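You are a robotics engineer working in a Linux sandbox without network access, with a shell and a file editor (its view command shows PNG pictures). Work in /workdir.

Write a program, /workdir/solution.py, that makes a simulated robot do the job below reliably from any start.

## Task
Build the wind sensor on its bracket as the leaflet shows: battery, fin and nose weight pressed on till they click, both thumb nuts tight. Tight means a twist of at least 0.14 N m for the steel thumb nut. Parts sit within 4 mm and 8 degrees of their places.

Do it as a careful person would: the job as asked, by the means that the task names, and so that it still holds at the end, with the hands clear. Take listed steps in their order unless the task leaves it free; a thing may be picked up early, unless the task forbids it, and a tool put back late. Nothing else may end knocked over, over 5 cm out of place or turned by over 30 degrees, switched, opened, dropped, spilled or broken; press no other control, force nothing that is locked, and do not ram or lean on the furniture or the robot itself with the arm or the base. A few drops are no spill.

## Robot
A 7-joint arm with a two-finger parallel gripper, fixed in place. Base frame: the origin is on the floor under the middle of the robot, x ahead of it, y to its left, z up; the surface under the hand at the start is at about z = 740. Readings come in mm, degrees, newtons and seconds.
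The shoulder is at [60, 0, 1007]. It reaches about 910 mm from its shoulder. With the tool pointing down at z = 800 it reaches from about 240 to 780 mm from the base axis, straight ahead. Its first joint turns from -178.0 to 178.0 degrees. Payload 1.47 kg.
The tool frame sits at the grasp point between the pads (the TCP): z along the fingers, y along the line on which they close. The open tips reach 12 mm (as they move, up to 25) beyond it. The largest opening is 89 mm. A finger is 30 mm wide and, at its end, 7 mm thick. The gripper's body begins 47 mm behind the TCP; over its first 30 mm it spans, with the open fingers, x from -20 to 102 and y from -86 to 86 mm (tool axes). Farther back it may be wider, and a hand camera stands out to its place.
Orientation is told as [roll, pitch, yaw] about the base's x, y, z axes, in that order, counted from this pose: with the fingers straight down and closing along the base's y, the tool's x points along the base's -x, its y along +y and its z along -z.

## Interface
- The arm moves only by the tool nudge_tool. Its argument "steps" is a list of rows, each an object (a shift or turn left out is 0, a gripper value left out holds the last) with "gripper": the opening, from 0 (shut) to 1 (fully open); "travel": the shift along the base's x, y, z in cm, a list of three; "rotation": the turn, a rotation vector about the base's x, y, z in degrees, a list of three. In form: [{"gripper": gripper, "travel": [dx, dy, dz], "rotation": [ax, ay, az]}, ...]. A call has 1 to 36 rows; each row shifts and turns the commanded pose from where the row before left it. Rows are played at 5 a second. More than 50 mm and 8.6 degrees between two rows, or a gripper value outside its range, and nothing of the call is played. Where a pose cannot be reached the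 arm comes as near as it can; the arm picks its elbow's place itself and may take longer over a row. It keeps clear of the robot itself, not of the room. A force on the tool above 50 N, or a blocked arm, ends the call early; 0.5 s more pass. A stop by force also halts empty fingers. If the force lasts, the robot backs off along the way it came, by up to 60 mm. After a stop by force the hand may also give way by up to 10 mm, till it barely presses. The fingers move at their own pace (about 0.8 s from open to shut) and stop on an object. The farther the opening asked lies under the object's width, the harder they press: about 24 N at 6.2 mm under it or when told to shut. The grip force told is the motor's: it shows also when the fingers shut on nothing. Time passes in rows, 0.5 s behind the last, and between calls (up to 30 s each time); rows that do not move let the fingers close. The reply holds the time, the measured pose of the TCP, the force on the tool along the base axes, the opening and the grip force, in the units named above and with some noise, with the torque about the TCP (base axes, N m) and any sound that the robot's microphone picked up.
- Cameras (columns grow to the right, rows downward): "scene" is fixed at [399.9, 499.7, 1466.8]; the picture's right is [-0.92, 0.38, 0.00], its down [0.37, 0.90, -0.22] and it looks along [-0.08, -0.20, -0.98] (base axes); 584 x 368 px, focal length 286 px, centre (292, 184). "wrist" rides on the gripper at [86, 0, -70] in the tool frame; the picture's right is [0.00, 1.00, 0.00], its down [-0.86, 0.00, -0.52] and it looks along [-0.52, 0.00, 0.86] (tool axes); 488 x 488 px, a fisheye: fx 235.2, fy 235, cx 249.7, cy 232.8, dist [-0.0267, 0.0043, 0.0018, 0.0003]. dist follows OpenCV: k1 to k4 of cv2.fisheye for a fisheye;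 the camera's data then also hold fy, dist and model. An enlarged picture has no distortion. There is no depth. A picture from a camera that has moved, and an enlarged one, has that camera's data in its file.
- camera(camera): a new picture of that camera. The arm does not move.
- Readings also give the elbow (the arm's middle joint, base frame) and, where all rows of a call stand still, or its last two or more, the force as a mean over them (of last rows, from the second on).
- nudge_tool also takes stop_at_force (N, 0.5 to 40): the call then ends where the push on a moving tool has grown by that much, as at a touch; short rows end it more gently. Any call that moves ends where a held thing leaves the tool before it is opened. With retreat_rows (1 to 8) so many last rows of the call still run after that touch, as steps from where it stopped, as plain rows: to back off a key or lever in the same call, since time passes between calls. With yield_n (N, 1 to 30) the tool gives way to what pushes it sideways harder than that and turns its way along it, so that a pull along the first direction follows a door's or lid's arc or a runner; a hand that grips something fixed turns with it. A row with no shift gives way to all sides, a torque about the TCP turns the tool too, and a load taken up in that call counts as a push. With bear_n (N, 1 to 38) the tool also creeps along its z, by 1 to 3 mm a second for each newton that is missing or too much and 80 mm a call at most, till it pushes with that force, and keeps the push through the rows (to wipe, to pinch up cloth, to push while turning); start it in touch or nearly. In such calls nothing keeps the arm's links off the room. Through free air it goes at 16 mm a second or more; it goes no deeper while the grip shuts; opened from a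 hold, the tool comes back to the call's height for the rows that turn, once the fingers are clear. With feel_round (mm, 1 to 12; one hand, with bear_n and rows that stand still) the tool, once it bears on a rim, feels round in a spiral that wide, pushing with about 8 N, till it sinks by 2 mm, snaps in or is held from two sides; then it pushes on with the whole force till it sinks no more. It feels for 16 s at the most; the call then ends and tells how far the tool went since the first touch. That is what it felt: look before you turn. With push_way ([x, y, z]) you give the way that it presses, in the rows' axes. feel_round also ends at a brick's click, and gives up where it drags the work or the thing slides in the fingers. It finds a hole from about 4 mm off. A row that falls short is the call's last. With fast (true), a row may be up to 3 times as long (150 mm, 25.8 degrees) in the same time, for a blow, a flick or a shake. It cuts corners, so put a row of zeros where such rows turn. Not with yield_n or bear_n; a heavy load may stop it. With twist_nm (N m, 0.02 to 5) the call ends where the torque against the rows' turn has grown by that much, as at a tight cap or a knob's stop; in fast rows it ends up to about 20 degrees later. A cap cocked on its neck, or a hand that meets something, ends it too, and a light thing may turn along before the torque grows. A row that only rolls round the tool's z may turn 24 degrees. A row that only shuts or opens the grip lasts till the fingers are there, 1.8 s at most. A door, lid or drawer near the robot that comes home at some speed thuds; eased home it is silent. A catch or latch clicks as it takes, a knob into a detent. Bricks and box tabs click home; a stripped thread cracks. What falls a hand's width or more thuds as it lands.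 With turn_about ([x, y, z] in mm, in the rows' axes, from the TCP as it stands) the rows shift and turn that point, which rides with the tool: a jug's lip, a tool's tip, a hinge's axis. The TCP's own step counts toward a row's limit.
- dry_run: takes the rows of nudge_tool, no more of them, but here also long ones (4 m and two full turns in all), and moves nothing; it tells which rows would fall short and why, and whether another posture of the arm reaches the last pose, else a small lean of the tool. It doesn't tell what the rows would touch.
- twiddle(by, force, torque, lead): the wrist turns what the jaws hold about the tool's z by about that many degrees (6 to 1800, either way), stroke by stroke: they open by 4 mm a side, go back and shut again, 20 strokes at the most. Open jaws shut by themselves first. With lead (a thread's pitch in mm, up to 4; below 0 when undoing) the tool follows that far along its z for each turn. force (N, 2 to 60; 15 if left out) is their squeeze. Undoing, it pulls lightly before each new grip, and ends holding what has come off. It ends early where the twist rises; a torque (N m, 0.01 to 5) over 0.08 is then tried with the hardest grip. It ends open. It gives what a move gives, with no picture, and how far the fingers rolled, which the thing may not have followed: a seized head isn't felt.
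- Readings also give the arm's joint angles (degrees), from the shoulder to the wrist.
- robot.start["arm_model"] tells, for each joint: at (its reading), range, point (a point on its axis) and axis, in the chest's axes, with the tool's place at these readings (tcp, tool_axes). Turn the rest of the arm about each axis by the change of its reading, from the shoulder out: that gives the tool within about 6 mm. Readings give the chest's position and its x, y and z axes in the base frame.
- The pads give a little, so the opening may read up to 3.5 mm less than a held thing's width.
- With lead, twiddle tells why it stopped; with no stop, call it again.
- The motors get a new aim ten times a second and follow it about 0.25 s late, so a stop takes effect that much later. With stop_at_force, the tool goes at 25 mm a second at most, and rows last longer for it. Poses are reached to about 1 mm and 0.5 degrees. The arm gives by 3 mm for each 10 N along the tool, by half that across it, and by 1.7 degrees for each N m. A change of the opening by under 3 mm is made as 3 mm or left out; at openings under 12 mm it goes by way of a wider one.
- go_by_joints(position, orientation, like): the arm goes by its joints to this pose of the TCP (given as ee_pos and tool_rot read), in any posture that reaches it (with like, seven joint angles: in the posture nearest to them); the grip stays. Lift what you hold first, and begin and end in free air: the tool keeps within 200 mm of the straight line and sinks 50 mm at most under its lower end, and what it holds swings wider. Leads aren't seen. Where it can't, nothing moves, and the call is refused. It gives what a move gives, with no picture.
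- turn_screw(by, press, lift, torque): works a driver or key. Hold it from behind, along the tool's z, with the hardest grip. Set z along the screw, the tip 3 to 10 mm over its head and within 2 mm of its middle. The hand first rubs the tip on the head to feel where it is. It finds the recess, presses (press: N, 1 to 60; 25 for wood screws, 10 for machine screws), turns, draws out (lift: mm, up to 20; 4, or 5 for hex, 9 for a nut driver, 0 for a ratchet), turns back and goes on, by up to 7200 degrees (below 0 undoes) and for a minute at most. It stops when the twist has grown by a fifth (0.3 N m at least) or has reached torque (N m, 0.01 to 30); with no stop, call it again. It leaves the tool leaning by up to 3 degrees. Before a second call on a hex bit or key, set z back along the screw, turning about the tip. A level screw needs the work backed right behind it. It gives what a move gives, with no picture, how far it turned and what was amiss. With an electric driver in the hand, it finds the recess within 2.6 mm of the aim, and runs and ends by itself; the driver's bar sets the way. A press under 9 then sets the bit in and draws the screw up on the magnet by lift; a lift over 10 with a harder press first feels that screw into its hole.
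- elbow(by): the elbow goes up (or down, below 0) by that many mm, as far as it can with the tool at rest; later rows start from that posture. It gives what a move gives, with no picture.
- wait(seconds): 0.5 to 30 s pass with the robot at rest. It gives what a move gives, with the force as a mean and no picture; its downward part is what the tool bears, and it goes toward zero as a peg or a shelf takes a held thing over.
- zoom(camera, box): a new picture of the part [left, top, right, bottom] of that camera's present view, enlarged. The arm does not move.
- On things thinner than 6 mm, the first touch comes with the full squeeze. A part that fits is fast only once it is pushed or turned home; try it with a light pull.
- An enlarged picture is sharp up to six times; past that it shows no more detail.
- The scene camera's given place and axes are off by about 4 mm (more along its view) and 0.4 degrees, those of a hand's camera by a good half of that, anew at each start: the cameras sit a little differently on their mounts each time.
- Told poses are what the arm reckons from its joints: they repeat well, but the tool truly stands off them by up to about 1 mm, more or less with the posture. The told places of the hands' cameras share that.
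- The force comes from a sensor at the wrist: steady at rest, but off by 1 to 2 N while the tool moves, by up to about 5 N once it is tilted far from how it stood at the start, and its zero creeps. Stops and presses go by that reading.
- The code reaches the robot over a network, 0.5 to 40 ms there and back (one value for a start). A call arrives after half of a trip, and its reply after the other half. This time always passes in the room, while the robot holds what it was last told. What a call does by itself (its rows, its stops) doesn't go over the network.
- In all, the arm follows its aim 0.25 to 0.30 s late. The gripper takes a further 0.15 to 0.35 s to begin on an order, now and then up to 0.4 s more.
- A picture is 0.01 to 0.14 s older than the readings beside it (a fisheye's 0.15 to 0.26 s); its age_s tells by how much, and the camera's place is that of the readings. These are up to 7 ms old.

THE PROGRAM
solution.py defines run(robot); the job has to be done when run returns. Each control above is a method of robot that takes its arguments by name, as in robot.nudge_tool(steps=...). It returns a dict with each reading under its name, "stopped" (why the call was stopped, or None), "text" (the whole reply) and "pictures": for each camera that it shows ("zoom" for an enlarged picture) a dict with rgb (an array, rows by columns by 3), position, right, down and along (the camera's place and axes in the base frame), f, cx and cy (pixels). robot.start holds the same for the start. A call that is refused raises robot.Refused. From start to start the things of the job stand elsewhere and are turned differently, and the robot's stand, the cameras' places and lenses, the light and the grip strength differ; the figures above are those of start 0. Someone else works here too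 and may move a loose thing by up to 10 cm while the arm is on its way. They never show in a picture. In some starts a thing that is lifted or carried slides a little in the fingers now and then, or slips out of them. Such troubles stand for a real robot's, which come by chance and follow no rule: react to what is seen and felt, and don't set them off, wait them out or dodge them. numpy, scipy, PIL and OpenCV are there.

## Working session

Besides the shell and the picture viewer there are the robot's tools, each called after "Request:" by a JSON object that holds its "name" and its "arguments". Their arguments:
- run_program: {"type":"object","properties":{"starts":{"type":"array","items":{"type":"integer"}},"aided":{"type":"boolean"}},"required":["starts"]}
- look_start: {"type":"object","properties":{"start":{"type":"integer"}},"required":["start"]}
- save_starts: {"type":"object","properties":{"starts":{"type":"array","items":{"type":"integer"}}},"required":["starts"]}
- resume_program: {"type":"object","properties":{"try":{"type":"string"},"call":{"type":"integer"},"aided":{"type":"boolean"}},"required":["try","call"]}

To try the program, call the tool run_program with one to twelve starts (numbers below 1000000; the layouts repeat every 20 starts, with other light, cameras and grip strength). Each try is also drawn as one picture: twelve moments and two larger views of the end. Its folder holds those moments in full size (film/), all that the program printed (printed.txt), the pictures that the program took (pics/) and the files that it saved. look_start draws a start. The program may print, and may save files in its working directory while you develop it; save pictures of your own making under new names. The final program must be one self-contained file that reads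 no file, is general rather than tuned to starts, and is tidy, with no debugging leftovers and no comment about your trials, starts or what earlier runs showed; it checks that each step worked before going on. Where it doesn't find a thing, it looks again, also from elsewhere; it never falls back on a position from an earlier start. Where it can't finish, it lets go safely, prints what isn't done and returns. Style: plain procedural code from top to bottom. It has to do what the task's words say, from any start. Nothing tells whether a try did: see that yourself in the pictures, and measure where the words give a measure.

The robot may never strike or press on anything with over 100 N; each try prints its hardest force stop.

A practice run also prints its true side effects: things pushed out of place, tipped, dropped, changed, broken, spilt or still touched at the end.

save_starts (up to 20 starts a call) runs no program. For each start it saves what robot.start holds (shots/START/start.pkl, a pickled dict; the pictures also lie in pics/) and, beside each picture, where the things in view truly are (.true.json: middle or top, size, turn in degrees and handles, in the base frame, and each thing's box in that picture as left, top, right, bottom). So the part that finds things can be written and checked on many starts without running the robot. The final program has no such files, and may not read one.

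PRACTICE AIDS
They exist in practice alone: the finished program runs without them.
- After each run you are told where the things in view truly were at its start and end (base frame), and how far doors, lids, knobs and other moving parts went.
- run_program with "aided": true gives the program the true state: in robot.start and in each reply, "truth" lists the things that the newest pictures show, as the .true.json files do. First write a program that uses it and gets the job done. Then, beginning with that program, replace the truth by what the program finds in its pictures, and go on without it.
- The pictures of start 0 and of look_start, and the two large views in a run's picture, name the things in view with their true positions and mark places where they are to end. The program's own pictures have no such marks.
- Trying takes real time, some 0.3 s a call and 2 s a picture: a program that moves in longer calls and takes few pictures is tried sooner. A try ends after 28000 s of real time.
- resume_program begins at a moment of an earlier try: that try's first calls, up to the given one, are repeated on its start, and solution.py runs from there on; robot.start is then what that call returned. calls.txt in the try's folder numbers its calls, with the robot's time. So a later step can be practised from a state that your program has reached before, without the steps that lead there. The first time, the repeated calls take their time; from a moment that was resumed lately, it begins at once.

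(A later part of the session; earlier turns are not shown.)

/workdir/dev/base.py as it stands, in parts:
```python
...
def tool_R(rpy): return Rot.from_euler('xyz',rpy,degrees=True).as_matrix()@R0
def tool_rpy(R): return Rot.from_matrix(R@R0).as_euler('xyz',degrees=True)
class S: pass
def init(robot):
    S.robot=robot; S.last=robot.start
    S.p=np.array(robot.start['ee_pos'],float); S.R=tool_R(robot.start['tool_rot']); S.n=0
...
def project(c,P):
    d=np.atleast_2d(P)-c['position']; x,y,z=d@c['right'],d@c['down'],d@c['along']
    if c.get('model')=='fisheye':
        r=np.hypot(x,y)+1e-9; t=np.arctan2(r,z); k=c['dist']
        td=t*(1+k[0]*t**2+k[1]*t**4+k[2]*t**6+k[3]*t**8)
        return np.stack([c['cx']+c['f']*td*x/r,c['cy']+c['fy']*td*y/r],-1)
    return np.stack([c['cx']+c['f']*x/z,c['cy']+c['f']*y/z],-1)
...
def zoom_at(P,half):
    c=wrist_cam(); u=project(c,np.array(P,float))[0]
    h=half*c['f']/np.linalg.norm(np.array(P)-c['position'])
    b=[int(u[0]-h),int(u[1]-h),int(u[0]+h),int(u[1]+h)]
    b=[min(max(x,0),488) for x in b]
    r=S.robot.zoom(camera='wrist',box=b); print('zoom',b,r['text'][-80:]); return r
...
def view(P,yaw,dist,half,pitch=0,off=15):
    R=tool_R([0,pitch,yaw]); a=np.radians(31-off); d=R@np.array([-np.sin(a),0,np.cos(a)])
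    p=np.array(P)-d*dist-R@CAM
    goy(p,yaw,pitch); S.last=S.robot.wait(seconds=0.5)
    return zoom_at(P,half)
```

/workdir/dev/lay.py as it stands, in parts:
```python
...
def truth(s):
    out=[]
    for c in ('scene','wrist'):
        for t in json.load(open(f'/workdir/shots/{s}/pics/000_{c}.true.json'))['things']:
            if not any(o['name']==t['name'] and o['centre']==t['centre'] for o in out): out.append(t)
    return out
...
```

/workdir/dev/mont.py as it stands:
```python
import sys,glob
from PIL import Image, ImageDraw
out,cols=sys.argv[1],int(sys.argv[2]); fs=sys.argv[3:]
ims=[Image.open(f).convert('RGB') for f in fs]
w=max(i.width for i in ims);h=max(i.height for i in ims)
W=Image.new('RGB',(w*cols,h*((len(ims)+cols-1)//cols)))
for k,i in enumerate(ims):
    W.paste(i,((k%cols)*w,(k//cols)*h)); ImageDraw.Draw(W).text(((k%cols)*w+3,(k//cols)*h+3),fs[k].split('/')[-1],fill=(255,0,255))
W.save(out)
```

View /workdir/pics/lay.png

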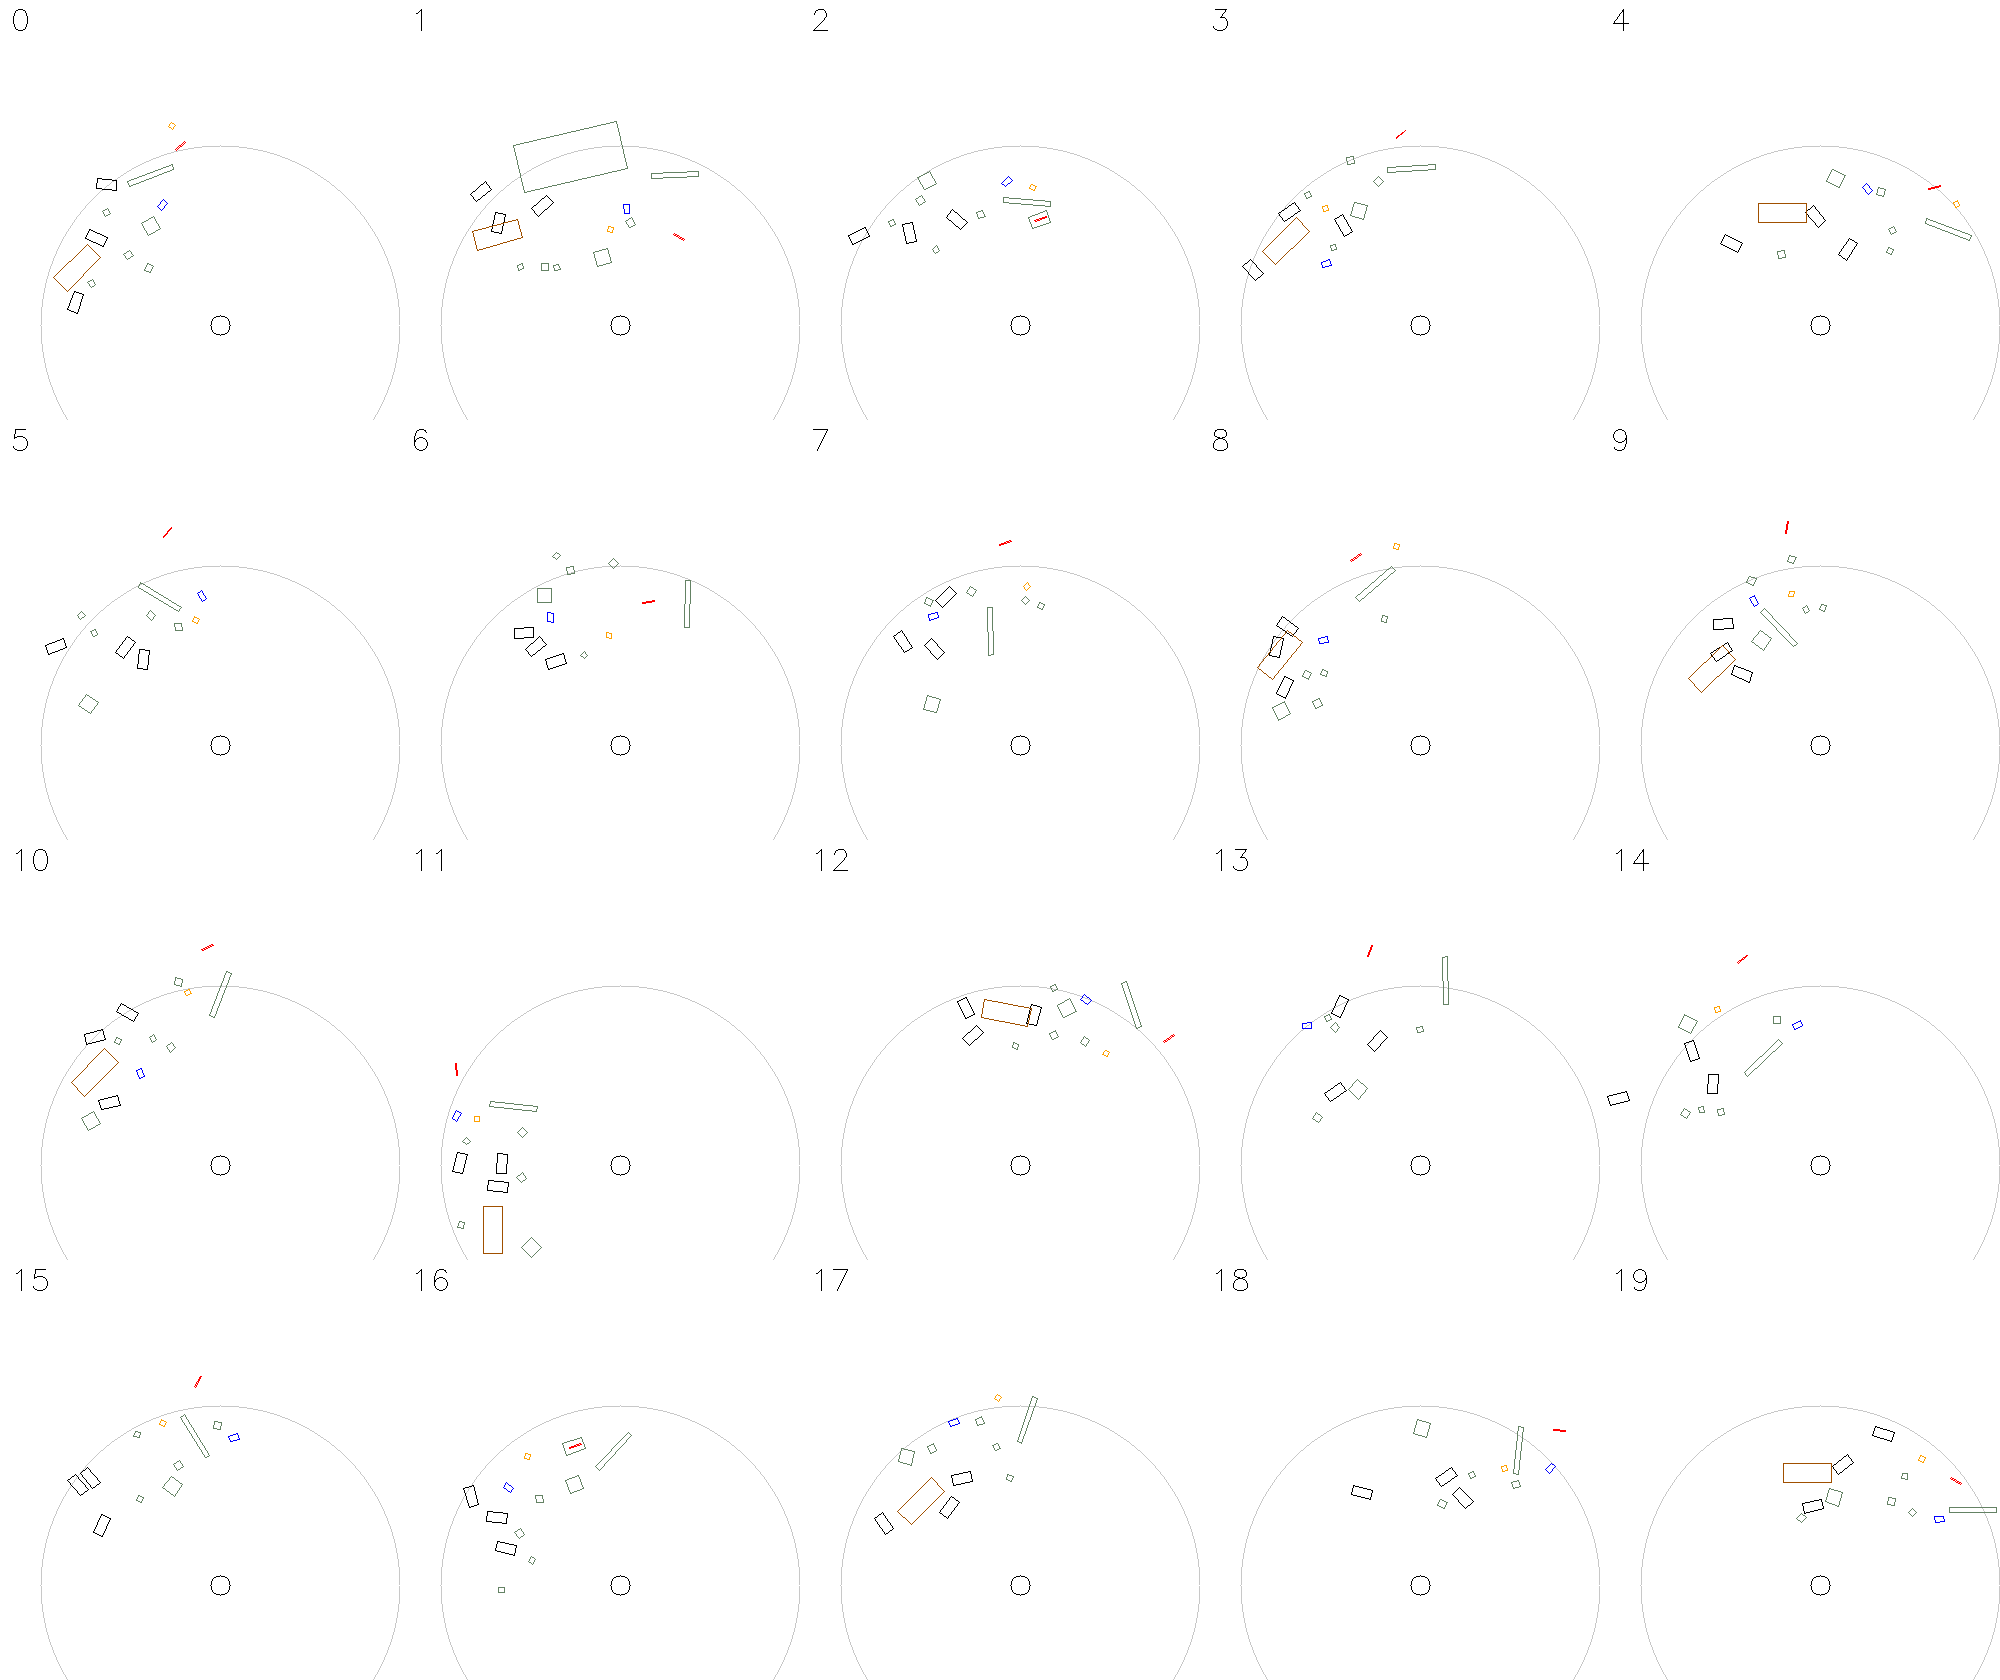

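```bash
cd /workdir; python3 -c "
import pickle,numpy as np
for s in range(20):
    d=pickle.load(open(f'shots/{s}/start.pkl','rb')); c=d['pictures']['scene']; w=d['pictures']['wrist']
    print(s,c['position'],c['along'],c['f'],c['rgb'].shape,'|',w['f'],w['cx'],w['cy'],w['dist'],np.round(w['position']-d['ee_pos'],1),w['along'])
"
```

```text
0 [ 399.9  499.7 1466.8] [-0.0835 -0.2023 -0.9758] 286.2 (368, 584, 3) | 235.2 249.7 232.8 [-0.0267  0.0043  0.0018  0.0003] [-85.1   0.5  70.6] [ 5.166e-01  1.000e-04 -8.562e-01]
1 [  50.9 -499.6 1467.3] [ 0.7077  0.3207 -0.6295] 277.6 (368, 584, 3) | 235.2 249.7 232.8 [-0.0267  0.0043  0.0018  0.0003] [-85.8  -0.7  70.6] [ 5.190e-01  5.000e-04 -8.547e-01]
2 [  50.3  499.4 1467. ] [ 0.2604 -0.4923 -0.8306] 246.8 (368, 584, 3) | 235.2 249.7 232.8 [-0.0267  0.0043  0.0018  0.0003] [-85.8   0.9  70.6] [ 5.179e-01 -5.000e-04 -8.554e-01]
3 [ 399.5  499.6 1466.9] [-0.3819 -0.3645 -0.8493] 195.7 (368, 584, 3) | 235.2 249.7 232.8 [-0.0267  0.0043  0.0018  0.0003] [-85.5  -0.5  70.3] [ 0.5172  0.0018 -0.8559]
4 [ 399.5  649.2 1307.1] [-0.4175 -0.6278 -0.6569] 278.4 (368, 584, 3) | 235.2 249.7 232.8 [-0.0267  0.0043  0.0018  0.0003] [-85.3   0.4  70.2] [ 0.5174  0.0023 -0.8557]
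5 [ 220.5  649.3 1307.1] [ 0.3663 -0.5394 -0.7582] 217.9 (368, 584, 3) | 235.2 249.7 232.8 [-0.0267  0.0043  0.0018  0.0003] [-85.9   0.6  70.3] [ 5.197e-01  8.000e-04 -8.543e-01]
6 [  51.  -499.8 1307.3] [ 0.8191  0.1944 -0.5398] 226.2 (368, 584, 3) | 235.2 249.7 232.8 [-0.0267  0.0043  0.0018  0.0003] [-84.9  -0.5  70.5] [ 5.175e-01  3.000e-04 -8.556e-01]
7 [ 220.8  499.6 1307.1] [ 0.6215 -0.3497 -0.701 ] 195.7 (368, 584, 3) | 235.2 249.7 232.8 [-0.0267  0.0043  0.0018  0.0003] [-85.3   0.2  70.4] [ 0.5174  0.0018 -0.8558]
8 [ 400.1 -499.1 1467.2] [ 0.0732  0.7597 -0.6461] 278.2 (368, 584, 3) | 235.2 249.7 232.8 [-0.0267  0.0043  0.0018  0.0003] [-86.2   0.3  70.9] [ 0.5173  0.0009 -0.8558]
9 [ 399.8  649.6 1466.9] [-0.2125 -0.3266 -0.921 ] 300.0 (368, 584, 3) | 235.2 249.7 232.8 [-0.0267  0.0043  0.0018  0.0003] [-85.1  -0.2  70.6] [ 5.17e-01 -1.00e-04 -8.56e-01]
10 [ 219.8 -649.  1467.3] [-0.1881  0.8107 -0.5544] 288.3 (368, 584, 3) | 235.2 249.7 232.8 [-0.0267  0.0043  0.0018  0.0003] [-85.1   0.3  70.6] [ 5.164e-01 -6.000e-04 -8.564e-01]
11 [ 219.8  649.6 1466.9] [-0.1459 -0.3382 -0.9297] 290.1 (368, 584, 3) | 235.2 249.7 232.8 [-0.0267  0.0043  0.0018  0.0003] [-86.1  -0.6  70.5] [ 0.5161  0.0017 -0.8565]
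12 [ 400.7 -649.4 1307.1] [ 0.5435  0.5049 -0.6706] 251.0 (368, 584, 3) | 235.2 249.7 232.8 [-0.0267  0.0043  0.0018  0.0003] [-86.4   0.1  70.8] [ 5.178e-01  2.000e-04 -8.556e-01]
13 [ 400.   499.3 1467.1] [-0.0664 -0.5876 -0.8064] 219.4 (368, 584, 3) | 235.2 249.7 232.8 [-0.0267  0.0043  0.0018  0.0003] [-85.4   0.6  70.7] [ 5.171e-01 -3.000e-04 -8.560e-01]
14 [  50.8  649.8 1467.1] [ 0.6758 -0.1834 -0.7139] 237.9 (368, 584, 3) | 235.2 249.7 232.8 [-0.0267  0.0043  0.0018  0.0003] [-85.5   0.3  70.7] [ 0.5173 -0.0015 -0.8558]
15 [ 400.4  649.4 1467. ] [ 0.3425 -0.4929 -0.7998] 255.9 (368, 584, 3) | 235.2 249.7 232.8 [-0.0267  0.0043  0.0018  0.0003] [-85.2   0.7  70.3] [ 0.5166  0.0018 -0.8563]
16 [  50.4  499.4 1307. ] [ 0.2967 -0.5184 -0.802 ] 195.7 (368, 584, 3) | 235.2 249.7 232.8 [-0.0267  0.0043  0.0018  0.0003] [-86.    0.7  70.6] [ 0.5166 -0.0016 -0.8562]
17 [ 400.4  499.6 1306.9] [ 0.3278 -0.348  -0.8783] 195.7 (368, 584, 3) | 235.2 249.7 232.8 [-0.0267  0.0043  0.0018  0.0003] [-86.    1.1  70.7] [ 5.174e-01 -3.000e-04 -8.558e-01]
18 [ 220.1 -649.1 1307.2] [ 0.1045  0.7243 -0.6815] 231.7 (368, 584, 3) | 235.2 249.7 232.8 [-0.0267  0.0043  0.0018  0.0003] [-85.2   0.6  70.7] [ 0.5162 -0.001  -0.8565]
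19 [ 220.4 -649.4 1467. ] [ 0.2848  0.4749 -0.8327] 273.6 (368, 584, 3) | 235.2 249.7 232.8 [-0.0267  0.0043  0.0018  0.0003] [-84.7  -0.6  70.4] [ 0.5164  0.003  -0.8563]
```

```bash
cd /workdir; cat > dev/e1.py <<'E'
def szoom(P,half):
    c=S.robot.start['pictures']['scene']; u=project(c,np.array(P,float))[0]
    h=half*c['f']/((np.array(P)-c['position'])@c['along'])
    b=[int(u[0]-h*1.587),int(u[1]-h),int(u[0]+h*1.587),int(u[1]+h)]
    r=S.robot.zoom(camera='scene',box=b); return r
def run(robot):
    init(robot); out=[]
    z=np.array([.6,.8,0]); P=np.array([440,540,1120.])
    for x in (np.array([0,0,-1.]),np.array([.8,-.6,0]),np.array([0,0,1.])):
        R=np.stack([x,np.cross(z,x),z],1)
        r=robot.go_by_joints(position=list(P),orientation=list(tool_rpy(R))); print(r['text'])
        for g in (1,0.5,0.25,0):
            r=robot.nudge_tool(steps=[{'gripper':g}]*3); r=robot.wait(seconds=.5); print(g,r['width'],r['grasp_force'])
            out.append((r,szoom(P-z*40,100)['pictures']['zoom'],robot.camera(camera='wrist')['pictures']['wrist']))
            if g==1: out.append((r,szoom(P-z*140,200)['pictures']['zoom'],None))
    pickle.dump(out,open('grip.pkl','wb'))
    print(robot.dry_run(steps=[{'travel':[50,0,0]},{'travel':[-50,0,0],'rotation':[0,0,30]}]))
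E
cat dev/base.py dev/e1.py > solution.py
```

```text
(no output)
```

Request:
{"name": "run_program", "arguments": {"starts": [0]}}

```text
start 0: the program ran to its end; ended at 47 s after 55 calls; force stops 0; side effects: none; picture: runs/005_start0/film.png
truly, at the start (base frame, mm): bearing middle [510.0, 454.0, 751.0], turned 117.0 degrees; bearing middle [226.0, 513.0, 751.0], turned 125.0 degrees; rotor hub middle [455.0, 277.0, 754.0], turned -60.0 degrees; wind cup middle [151.0, 577.0, 748.0], turned 162.0 degrees; wind cup middle [407.0, 495.0, 748.0], turned 66.0 degrees; wind cup middle [621.0, 453.0, 748.0], turned -95.0 degrees; vane arm middle [658.0, 277.0, 754.0], turned -69.0 degrees; tail fin middle [776.0, 158.0, 787.0], turned -53.0 degrees; nose weight middle [857.0, 192.0, 751.0], turned 146.0 degrees; sensor battery middle [540.0, 229.0, 756.0], turned 139.0 degrees; steel thumb nut middle [287.0, 284.0, 748.0], turned -112.0 degrees; steel thumb nut middle [340.0, 366.0, 748.0], turned 37.0 degrees; cup stand middle [289.0, 571.0, 752.0], turned -45.0 degrees
truly, at the end (base frame, mm): bearing middle [510.0, 454.0, 751.0], turned 117.0 degrees; bearing middle [226.0, 513.0, 751.0], turned 125.0 degrees; rotor hub middle [455.0, 277.0, 754.0], turned -60.0 degrees; wind cup middle [151.0, 577.0, 748.0], turned 162.0 degrees; wind cup middle [407.0, 495.0, 748.0], turned 66.0 degrees; wind cup middle [621.0, 453.0, 748.0], turned -95.0 degrees; vane arm middle [658.0, 277.0, 754.0], turned -69.0 degrees; tail fin middle [776.0, 158.0, 787.0], turned -53.0 degrees; nose weight middle [857.0, 192.0, 751.0], turned 146.0 degrees; sensor battery middle [540.0, 229.0, 756.0], turned 139.0 degrees; leaflet middle [709.0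, 602.0, 873.0], turned -40.0 degrees; cup stand middle [289.0, 571.0, 752.0], turned -45.0 degrees
time_s: 4.1
ee_pos: [439.7, 539.7, 1119.6]
tool_rot: [-53.7, -90.0, 106.7]
wrist_force: [-1.3, 1.4, -0.1]
moment: [0.02, 0.0, -0.28]
width: 88.8
grasp_force: 0.1
joint angles: [-6.5, 10.1, 64.0, 114.8, -171.5, 30.2, -16.5]
elbow: [139.0, 38.9, 1291.1]
chest position: [0.0, -0.0, 1006.9]
chest axes: [[1.0, 0.0, 0.0], [0.0, 1.0, 0.0], [0.0, 0.0, 1.0]]
1 88.8 0.0
0.5 44.0 0.0
0.25 21.9 0.0
0 0.0 18.7
time_s: 16.8
ee_pos: [440.0, 539.7, 1120.1]
tool_rot: [-90.1, 0.1, 143.1]
wrist_force: [-1.1, 1.3, 0.0]
moment: [0.01, -0.01, -0.24]
width: 0.0
grasp_force: 18.1
joint angles: [8.7, 6.9, 47.8, 114.6, -173.6, 29.8, -100.8]
elbow: [123.1, 49.1, 1293.8]
chest position: [0.0, -0.0, 1006.9]
chest axes: [[1.0, 0.0, 0.0], [0.0, 1.0, 0.0], [0.0, 0.0, 1.0]]
1 88.8 0.1
0.5 44.0 0.0
0.25 21.9 0.2
0 0.0 18.9
time_s: 35.9
ee_pos: [440.1, 540.1, 1119.8]
tool_rot: [-127.8, 90.0, 105.1]
wrist_force: [-1.3, 1.2, 0.0]
moment: [0.02, 0.01, -0.25]
width: 0.0
grasp_force: 18.7
joint angles: [-48.7, -24.8, 97.8, 114.5, 174.3, 29.5, -150.4]
elbow: [13.9, 132.0, 1269.8]
chest position: [0.0, -0.0, 1006.9]
chest axes: [[1.0, 0.0, 0.0], [0.0, 1.0, 0.0], [0.0, 0.0, 1.0]]
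1 88.8 0.2
0.5 44.0 0.0
0.25 21.9 0.0
0 0.0 19.6
{'stopped': None, 'text': 'would fall short: row 1, 2 (row 1: the arm is stretched; short by 160.0 mm and 0.0 degrees; another posture of the arm reaches the last pose)', 'would fall short': 'row 1, 2 (row 1: the arm is stretched; short by 160.0 mm and 0.0 degrees; another posture of the arm reaches the last pose)', 'pictures': {}}
```

```bash
cd /workdir; cat > dev/gr.py <<'E'
import sys; sys.path.insert(0,'dev')
from base import *
out=pickle.load(open('runs/005_start0/grip.pkl','rb'))
def rect(r,c,ax,ur,zr,s):
    R=tool_R(r['tool_rot']);p=np.array(r['ee_pos'])
    U,Z=np.meshgrid(np.arange(*ur,1/s),np.arange(*zr,1/s))
    P=p+U[...,None]*R[:,ax]+Z[...,None]*R[:,2]
    uv=project(c,P.reshape(-1,3)).reshape(*U.shape,2).astype(np.float32)
    im=cv2.remap(c['rgb'],uv[...,0]-.5,uv[...,1]-.5,cv2.INTER_CUBIC)
    im=(255*(im/255.)**.55).astype(np.uint8)
    st=20 if s>2 else 50
    for u in range(ur[0]//st*st,ur[1],st): cv2.line(im,(int((u-ur[0])*s),0),(int((u-ur[0])*s),9999),(0,255,0) if u==0 else (255,255,0),1); cv2.putText(im,str(u),(int((u-ur[0])*s),12),0,.35,(255,0,255))
    for u in range(zr[0]//st*st,zr[1],st): cv2.line(im,(0,int((u-zr[0])*s)),(9999,int((u-zr[0])*s)),(0,255,0) if u==0 else (255,255,0),1); cv2.putText(im,str(u),(0,int((u-zr[0])*s)),0,.35,(255,0,255))
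    return im
a=np.hstack([rect(*out[i][:2],1,(-90,90),(-110,35),3.3) for i in (0,2,4)])
b=np.hstack([rect(*out[i][:2],0,(-50,130),(-110,35),3.3) for i in (5,7,9)])
c=np.hstack([rect(*out[i][:2],ax,(-150,150),(-300,30),1.98) for i,ax in ((1,1),(6,0),(11,1))])
cv2.imwrite('pics/gr.png',np.vstack([a,b,c[:,:a.shape[1]]])[...,::-1])
for r,z,w in out:
    if w:
        R=tool_R(r['tool_rot']); print(np.round(R.T@(w['position']-r['ee_pos']),2),np.round(R.T@w['along'],4),np.round(R.T@w['right'],4))
E
python3 dev/gr.py
```

```text
[ 85.3   -0.16 -69.5 ] [-5.160e-01 -4.000e-04  8.567e-01] [0.0016 1.0001 0.0013]
[ 85.2   -0.19 -69.36] [-5.162e-01 -3.000e-04  8.565e-01] [0.0012 1.     0.0011]
[ 85.3   -0.19 -69.36] [-5.162e-01 -3.000e-04  8.565e-01] [0.0012 1.     0.0011]
[ 85.3   -0.19 -69.36] [-5.162e-01 -3.000e-04  8.565e-01] [0.0012 1.     0.0011]
[ 85.9   -0.37 -69.43] [-5.177e-01  8.000e-04  8.555e-01] [-1.e-04  1.e+00 -1.e-03]
[ 85.82  -0.47 -69.49] [-5.176e-01  8.000e-04  8.556e-01] [-1.e-04  1.e+00 -1.e-03]
[ 85.82  -0.47 -69.49] [-5.176e-01  8.000e-04  8.556e-01] [-1.e-04  1.e+00 -1.e-03]
[ 85.82  -0.47 -69.49] [-5.175e-01  8.000e-04  8.557e-01] [-1.e-04  1.e+00 -1.e-03]
[ 85.8    0.42 -69.52] [-0.5163 -0.0026  0.8564] [-0.0013  1.      0.0022]
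[ 85.8    0.42 -69.52] [-0.5163 -0.0026  0.8564] [-0.0013  1.      0.0022]
[ 85.8    0.24 -69.44] [-0.5164 -0.0011  0.8564] [-1.3e-03  1.0e+00  4.0e-04]
[ 85.8    0.42 -69.52] [-0.5163 -0.0026  0.8564] [-0.0013  1.      0.0022]
```

View /workdir/pics/gr.png

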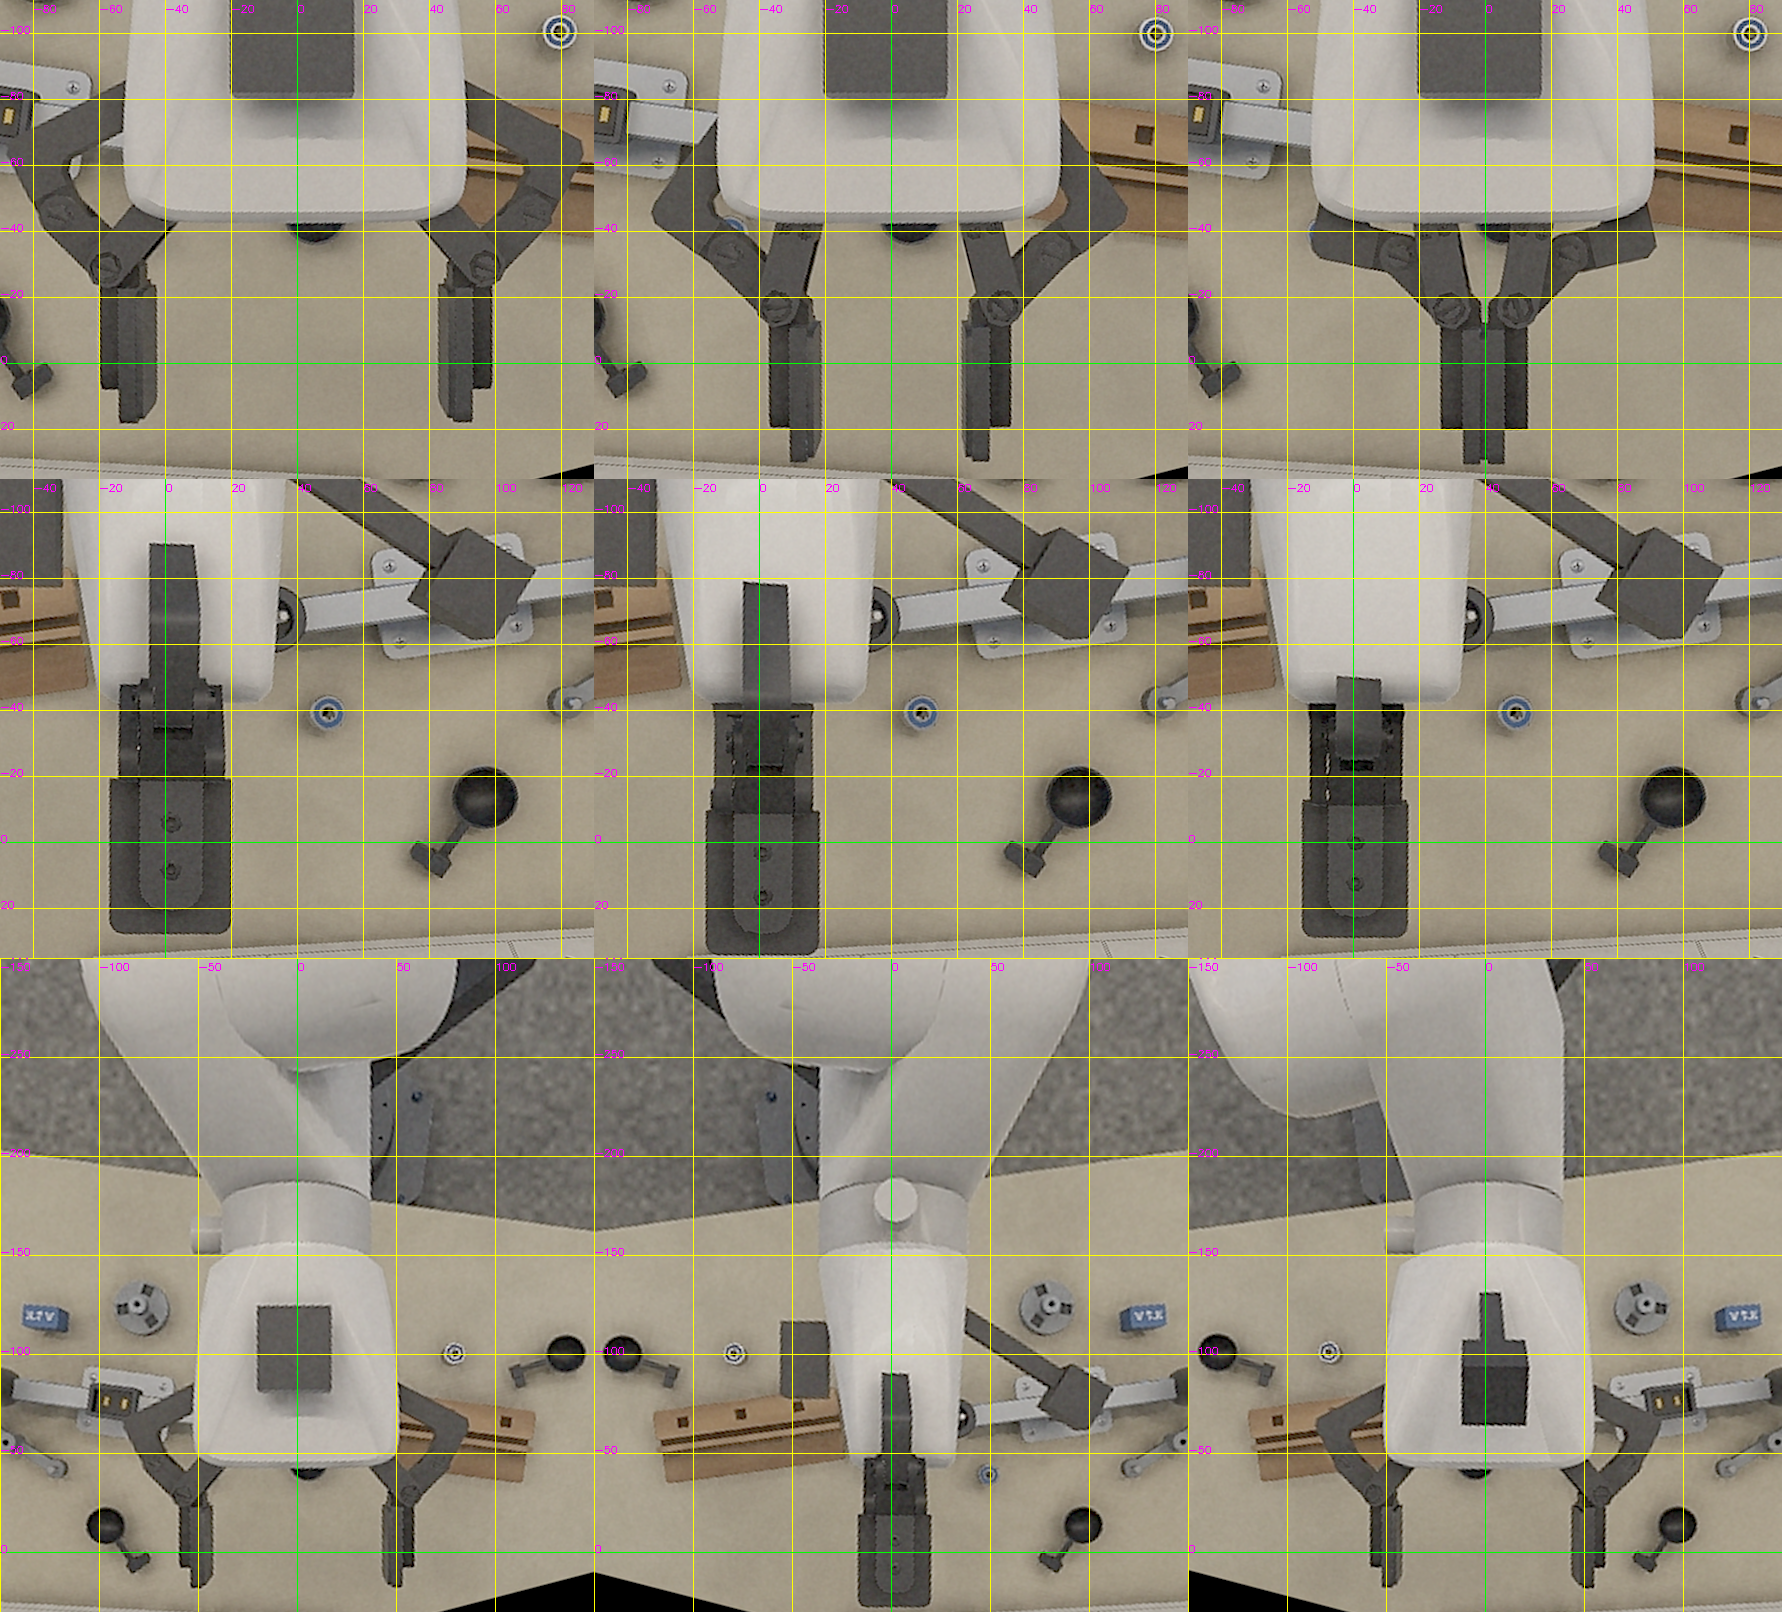

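```bash
cd /workdir; cat runs/004_start0/pics/056_zoom.json; echo; cat runs/004_start0/pics/055_zoom.json; echo; cat runs/004_start0/pics/058_zoom.json; echo;  python3 -c "
import sys; sys.path.insert(0,'dev')
from lay import *
for s in range(20):
  o=[]
  for t in truth(s):
    c=t['centre']; r=np.hypot(c[0]-60,c[1]); az=np.degrees(np.arctan2(c[1],c[0]-60))
    if r>700 and t['name']!='leaflet': o.append('%s %d/%d'%(t['name'][-7:],r,(t['yaw']-az+180)%360-180))
  print(s,o)
"
```

```text
{"position": [636.5, 429.6, 1031.7], "right": [0.7051, -0.7091, -0.0004], "down": [-0.6071, -0.604, 0.5163], "along": [-0.3663, -0.3639, -0.8564], "f": 1057.1, "cx": 725.3, "cy": 356.0, "age_s": 0.203}
{"position": [636.5, 429.6, 1031.7], "right": [0.7051, -0.7091, -0.0004], "down": [-0.6071, -0.604, 0.5163], "along": [-0.3663, -0.3639, -0.8564], "f": 334.7, "cx": 251.9, "cy": 297.2, "age_s": 0.206}
{"position": [636.5, 429.6, 1031.7], "right": [0.7051, -0.7092, -0.0004], "down": [-0.6071, -0.604, 0.5163], "along": [-0.3663, -0.3639, -0.8564], "f": 1064.9, "cx": -213.6, "cy": 361.0, "age_s": 0.219}
0 ['ind cup 721/-133', 'ail fin 733/-65', ' weight 819/132']
1 ['ind cup 770/-97']
2 ['ind cup 735/-125']
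3 ['ind cup 702/-28', 'ail fin 766/-55', 'umb nut 713/75']
4 ['ail fin 715/-37', ' weight 729/68']
5 ['bearing 759/-97', 'ind cup 765/52', 'ail fin 876/-55']
6 ['bearing 797/29', 'umb nut 724/-9', 'umb nut 726/-135']
7 ['ail fin 810/-79']
8 ['ind cup 709/5', 'ail fin 792/-70', ' weight 800/-104']
9 ['ail fin 880/-18', 'umb nut 750/153', 'umb nut 711/-136']
10 ['ind cup 713/-152', 'ind cup 715/60', 'ail fin 872/-68', ' weight 701/-80', 'umb nut 750/-113']
11 ['ail fin 757/-54']
12 ['bearing 722/-148', 'ane arm 780/52', 'ail fin 782/-3', 'battery 711/72']
13 ['ind cup 710/-48', 'ane arm 744/8', 'ail fin 879/-35', 'battery 716/-125']
14 ['tor hub 772/20', 'ind cup 848/33', 'ail fin 879/-71', ' weight 744/69']
15 ['ail fin 817/-37']
16 []
17 [' weight 754/-131', 'battery 701/-95']
18 ['ail fin 832/-53', 'battery 700/-175']
19 []
```

```bash
cd /workdir; cat > dev/tri.py <<'E'
import json,numpy as np,cv2,glob
def load(run,n):
    f=glob.glob(f'/workdir/runs/{run}*/pics/{n:03d}_*.json')[0]
    c={k:(np.array(v) if isinstance(v,list) else v) for k,v in json.load(open(f)).items()}
    c['rgb']=cv2.imread(f[:-4]+'png')[...,::-1].copy(); return c
def ray(c,u):
    d=c['along']+c['right']*(u[0]-c['cx'])/c['f']+c['down']*(u[1]-c['cy'])/c['f']; return d/np.linalg.norm(d)
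def tri(run,obs):
    A=0;b=0
    for n,u in obs.items():
        c=load(run,n); d=ray(c,u); M=np.eye(3)-np.outer(d,d); A=A+M; b=b+M@c['position']
    P=np.linalg.solve(A,b)
    return P.round(1),[round(float(np.linalg.norm(np.cross(P-load(run,n)['position'],ray(load(run,n),u)))),1) for n,u in obs.items()]
def on(run,n,u,z):
    c=load(run,n); d=ray(c,u); return c['position']+d*(z-c['position'][2])/d[2]
if __name__=='__main__':
  for k,o in {'lowtip':{56:(85,444),62:(182,187)},'lowtop':{56:(188,325),62:(198,202)},'talltip':{46:(246,326),51:(407,472),55:(426,358)},'talltop':{46:(246,238),51:(372,358),58:(242,404),64:(190,380)},
   'gold1':{57:(151,304),63:(193,171)},'gold2':{57:(226,304),63:(195,245)},'sock':{57:(98,281),63:(249,146)},'sock2':{57:(270,372),63:(141,310)},'screw':{57:(339,153),63:(294,284)},'bar':{56:(283,278),62:(238,290)},
   'vanehole':{46:(318,276),51:(244,337),58:(154,80),64:(429,140)},'vanepin':{46:(431,271),51:(245,412)},'slot':{46:(82,266),51:(243,89)},
   'cupc':{5:(239,360),9:(158,285),12:(246,205),16:(330,284)},'blk1':{5:(269,87),9:(432,290),12:(221,425),16:(55,238)},'blk2':{5:(205,87),9:(433,236),12:(277,425),16:(58,297)},'blk3':{5:(269,145),9:(381,294),16:(113,240)},
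   'peg':{5:(152,91),9:(431,188),12:(322,420),16:(65,337)},'hole':{19:(135,227),23:(192,136)},'hole2':{19:(255,227),23:(199,257)},'hole3':{19:(375,227),23:(205,351)}}.items(): print(k,*tri('004',o))
E
python3 dev/tri.py
```

```text
lowtip [444.3 432.1 846.6] [1.0, 1.0]
lowtop [443.8 432.6 794.2] [0.9, 0.9]
talltip [616.2 262.7 881.3] [1.6, 1.3, 1.5]
talltop [616.1 262.2 830.4] [0.9, 1.2, 1.2, 0.7]
gold1 [523.5 353.9 783.8] [0.6, 0.6]
gold2 [536.2 341.2 783.9] [0.6, 0.6]
sock [525.1 370.  796.1] [0.6, 0.6]
sock2 [535.1 325.3 795.6] [0.7, 0.7]
screw [573.3 338.5 748.4] [0.5, 0.5]
bar [464.9 424.  782.7] [0.7, 0.7]
vanehole [647.  309.7 768.4] [1.0, 1.1, 0.9, 1.0]
vanepin [628.7 357.9 764.8] [0.5, 0.5]
slot [687.4 206.7 757.2] [0.4, 0.4]
cupc [134.8 583.2 761.9] [1.1, 1.1, 0.8, 1.0]
blk1 [187.  559.9 753.8] [1.2, 0.4, 0.7, 0.9]
blk2 [190.8 572.1 754.4] [0.7, 1.1, 0.8, 1.2]
blk3 [176.2 563.6 754.9] [1.0, 0.4, 0.7]
peg [193.2 582.1 753.7] [0.7, 1.3, 0.9, 1.4]
hole [263.5 557.3 771.1] [59.4, 59.4]
hole2 [268.8 558.7 760.7] [0.8, 0.8]
hole3 [244.2 566.8 852. ] [25.5, 25.5]
```

```bash
cd /workdir
cat > dev/e1.py <<'E'
def run(robot):
    init(robot); t0=time.time()
    T=robot.start['truth']
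    def g(n,k=0): return [t for t in T if t['name']==n][k]
    B=np.array([530,347.3,790.]); a=np.radians(-44.6); u=np.array([np.cos(a),np.sin(a),0])
    for yaw,pitch,d in ((20,0,300),(-40,0,330),(-90,0,300),(-140,0,330),(180,0,300),(130,0,330),(80,0,300),(70,-25,330),(135,-25,360),(-45,-25,360),(-10,-25,330)):
        view(B,yaw,d,150,pitch=pitch,off=5)
        zoom_at(B-u*120+[0,0,10],55); zoom_at(B-[0,0,10],55); zoom_at(B+u*120+[0,0,30],65)
    print('T',time.time()-t0)
    for n,k,h,ys in [('wind cup',1,50,(66,156,-24,-114)),('cup stand',0,110,(-45,20,135)),('bearing',1,22,(0,120)),('steel thumb nut',1,22,(0,120)),('rotor hub',0,40,(0,90,180)),('sensor battery',0,30,(0,100)),('vane arm',0,100,(-69,-20,60))]:
        t=g(n,k)
        for y in ys: view(t['centre'],y,300,h,pitch=-25,off=5)
    t=g('tail fin')
    for y in (37,-10,70): view(t['centre'],y,290,60,pitch=-30,off=0); zoom_at(g('nose weight')['centre'],25)
    print('T',time.time()-t0)
E
cat dev/base.py dev/e1.py > solution.py
```

```text
(no output)
```

Request:
{"name": "run_program", "arguments": {"starts": [0], "aided": true}}

```text
start 0: the program ran to its end; ended at 194 s after 152 calls; force stops 0; side effects: none; picture: runs/006_start0/film.png
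truly, at the start (base frame, mm): bearing middle [510.0, 454.0, 751.0], turned 117.0 degrees; bearing middle [226.0, 513.0, 751.0], turned 125.0 degrees; rotor hub middle [455.0, 277.0, 754.0], turned -60.0 degrees; wind cup middle [151.0, 577.0, 748.0], turned 162.0 degrees; wind cup middle [407.0, 495.0, 748.0], turned 66.0 degrees; wind cup middle [621.0, 453.0, 748.0], turned -95.0 degrees; vane arm middle [658.0, 277.0, 754.0], turned -69.0 degrees; tail fin middle [776.0, 158.0, 787.0], turned -53.0 degrees; nose weight middle [857.0, 192.0, 751.0], turned 146.0 degrees; sensor battery middle [540.0, 229.0, 756.0], turned 139.0 degrees; steel thumb nut middle [287.0, 284.0, 748.0], turned -112.0 degrees; steel thumb nut middle [340.0, 366.0, 748.0], turned 37.0 degrees; cup stand middle [289.0, 571.0, 752.0], turned -45.0 degrees
truly, at the end (base frame, mm): bearing middle [510.0, 454.0, 751.0], turned 117.0 degrees; bearing middle [226.0, 513.0, 751.0], turned 125.0 degrees; rotor hub middle [455.0, 277.0, 754.0], turned -60.0 degrees; wind cup middle [151.0, 577.0, 748.0], turned 162.0 degrees; wind cup middle [407.0, 495.0, 748.0], turned 66.0 degrees; wind cup middle [621.0, 453.0, 748.0], turned -95.0 degrees; vane arm middle [658.0, 277.0, 754.0], turned -69.0 degrees; tail fin middle [776.0, 158.0, 787.0], turned -53.0 degrees; nose weight middle [857.0, 192.0, 751.0], turned 146.0 degrees; sensor battery middle [540.0, 229.0, 756.0], turned 139.0 degrees; steel thumb nut middle [287.0, 284.0, 748.0], turned -112.0 degrees; steel thumb nut middle [340.0, 366.0, 748.0], turned 37.0 degrees; fin stand middle [772.0, 163.0, 748.0], turned -53.0 degrees
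 917.7] [-14.9, 11.5, -138.4] [0.1, 0.8, -0.1] 88.8 None []
go [414.4 229.  917.7] [  0. -25.   0.] -> [471.5, 123.6, 918.0] [3.9, -5.7, -48.0] [-0.5, -0.1, 0.0] 88.8 None []
zoom [325, 121, 379, 174] 6.02 times; it has an f, cx and cy of its own
go [488.1 167.1 917.7] [   0.    0. -130.] -> [544.1, 62.8, 917.9] [-15.0, 11.3, -179.0] [-0.9, 1.3, -0.1] 88.8 None []
go [561.8 105.3 917.7] [  0. -25. 100.] -> [617.7, 1.2, 918.3] [3.6, -5.8, 52.0] [-0.2, 0.8, 0.1] 88.8 None []
zoom [353, 239, 391, 276] 7.74 times; it has an f, cx and cy of its own
go [587.4 249.8 916.7] [   0.     0.  -164.5] -> [644.2, 145.6, 917.1] [-14.9, 11.2, 146.9] [-1.2, 0.5, -0.1] 88.8 None []
go [613.  394.3 915.7] [ -0. -25. -69.] -> [667.4, 278.6, 915.2] [3.5, -3.6, -123.5] [0.3, -0.4, 0.0] 88.8 None []
zoom [137, 89, 328, 280] 2.02 times; it has an f, cx and cy of its own
go [540.  320.  915.7] [  0. -25. -20.] -> [594.1, 204.3, 915.7] [3.5, -3.2, -74.3] [-0.4, 0.0, 0.1] 88.8 None []
zoom [223, 35, 415, 227] 0.90 times; it has an f, cx and cy of its own
go [567.6 244.1 915.7] [   0.    0. -160.] -> [621.6, 128.7, 915.3] [-16.9, 10.9, 144.4] [-1.3, 0.5, -0.2] 88.8 None []
go [595.2 168.2 915.7] [  0. -25.  60.] -> [648.1, 53.8, 916.4] [3.5, -4.0, 9.3] [-0.4, 0.3, -0.1] 88.8 None []
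zoom [332, 146, 468, 282] 1.81 times; it has an f, cx and cy of its own
go [660.9  71.2 910. ] [  0. -30.  37.] -> [658.6, 36.8, 914.3] [4.6, -4.6, 6.0] [-0.8, 0.4, -0.4] 88.8 None []
zoom [278, 236, 369, 326] 4.33 times; it has an f, cx and cy of its own
zoom [305, 283, 335, 312] 7.74 times; it has an f, cx and cy of its own
go [651.9 108.5 910. ] [  0.    0.  141.3] -> [649.9, 73.8, 914.5] [-11.4, 20.6, 108.2] [-0.5, -1.1, -0.1] 88.8 None []
go [643.  145.8 910. ] [   0.     0.  -114.3] -> [641.2, 111.1, 914.9] [-11.4, 20.9, -147.4] [-0.8, 1.4, -0.1] 88.8 None []
go [634. 183. 910.] [ -0. -30. -10.] -> [633.4, 149.7, 914.4] [4.3, -4.7, -41.1] [-0.5, 0.2, -0.2] 88.8 None []
zoom [274, 218, 371, 315] 4.16 times; it has an f, cx and cy of its own
zoom [341, 248, 372, 280] 7.74 times; it has an f, cx and cy of its own
go [680.4 102.8 910. ] [   0.    0. -150.] -> [680.2, 68.5, 914.5] [-11.8, 21.0, 176.5] [-1.3, 0.6, -0.1] 88.8 None []
go [726.7  22.5 910. ] [ -0. -30.  70.] -> [726.9, -12.2, 914.6] [4.3, -4.6, 38.8] [-0.3, 0.6, 0.2] 88.8 None []
zoom [273, 246, 361, 334] 4.52 times; it has an f, cx and cy of its own
zoom [272, 293, 302, 322] 7.74 times; it has an f, cx and cy of its own
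T 208.0342938899994
```

```bash
cd /workdir; grep -n -B1 -A3 "^T " runs/006_start0/printed.txt | head; grep "^go" runs/006_start0/printed.txt | head -48 | awk 'NR%3==0' | cut -c1-150; fs=(runs/006_start0/pics/*zoom.png); echo ${#fs[@]}; python3 dev/mont.py pics/m1.png 4 ${fs[@]:29:3} ${fs[@]:33:3} ${fs[@]:44:10}
```

```text
56-zoom [299, 162, 405, 268] 3.40 times; it has an f, cx and cy of its own
57:T 68.34774112701416
58-go [369.6 376.7 940.1] [   0.    0. -152.] -> [460.9, 284.0, 939.3] [-19.4, 4.1, 140.1] [-1.1, 0.4, -0.5] 88.8 None []
59-go [355.9 380.2 909.7] [  0. -25.  66.] -> [446.2, 288.1, 909.1] [4.0, -5.7, -2.2] [-0.6, 0.3, -0.4] 88.8 None []
60-zoom [372, 107, 448, 183] 2.64 times; it has an f, cx and cy of its own
--
120-zoom [272, 293, 302, 322] 7.74 times; it has an f, cx and cy of its own
121:T 208.0342938899994
go [530.  392.8 989.6] [  0.   0. -90.] -> [530.3, 393.3, 989.6] [-0.3, -0.1, -90.0] [-0.1, 0.0, 0.2] 88.8 None []
go [ 567.7  302.4 1016.6] [  0.   0. 130.] -> [567.5, 303.1, 1016.9] [-0.2, 0.0, 129.7] [0.1, 0.1, 0.0] 88.8 None []
go [651.8 225.5 989.5] [  0. -25. 135.] -> [651.3, 226.4, 989.7] [-0.1, -24.9, 135.1] [0.5, 0.9, 0.2] 88.8 None []
go [383.3 373.2 970.6] [  0. -25. -10.] -> [474.3, 280.8, 970.5] [4.1, -5.6, -78.1] [-0.7, -0.1, 0.0] 88.8 None []
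go [521.8 443.9 909.7] [  0. -25. 156.] -> [611.6, 351.5, 909.2] [4.1, -5.6, 88.0] [-0.1, 0.4, 0.3] 88.8 None []
go [458.1 609.8 909.7] [   0.  -25. -114.] -> [510.0, 503.4, 908.6] [4.0, -5.6, -161.8] [0.1, 0.1, 0.5] 88.8 None []
go [274.4 505.1 913.7] [   0.     0.  -102.5] -> [326.7, 400.5, 912.7] [-14.8, 11.5, -151.6] [-0.1, 1.4, -0.5] 88.8 None []
go [100.4 513.  912.7] [ -0. -25.  -0.] -> [154.4, 408.1, 912.3] [3.7, -5.6, -47.5] [-0.7, 0.4, 0.0] 88.8 None []
go [251.6 385.1 911.2] [   0.    0. -120.] -> [306.6, 279.8, 910.2] [-14.9, 11.5, -168.7] [-0.7, 1.1, -0.4] 88.8 None []
go [402.8 257.2 909.7] [  0. -25. 120.] -> [458.8, 153.0, 909.6] [3.8, -5.4, 72.2] [-0.1, 1.0, 0.4] 88.8 None []
go [392.2 214.2 915.7] [   0.    0. -135.] -> [448.7, 108.0, 915.7] [-14.7, 11.5, 176.3] [-0.7, 0.8, -0.1] 88.8 None []
go [497.5 253.  916.7] [  0.   0. -90.] -> [554.7, 147.7, 917.7] [-14.9, 11.5, -138.4] [0.1, 0.8, -0.1] 88.8 None []
go [561.8 105.3 917.7] [  0. -25. 100.] -> [617.7, 1.2, 918.3] [3.6, -5.8, 52.0] [-0.2, 0.8, 0.1] 88.8 None []
go [540.  320.  915.7] [  0. -25. -20.] -> [594.1, 204.3, 915.7] [3.5, -3.2, -74.3] [-0.4, 0.0, 0.1] 88.8 None []
go [660.9  71.2 910. ] [  0. -30.  37.] -> [658.6, 36.8, 914.3] [4.6, -4.6, 6.0] [-0.8, 0.4, -0.4] 88.8 None []
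go [634. 183. 910.] [ -0. -30. -10.] -> [633.4, 149.7, 914.4] [4.3, -4.7, -41.1] [-0.5, 0.2, -0.2] 88.8 None []
69
```

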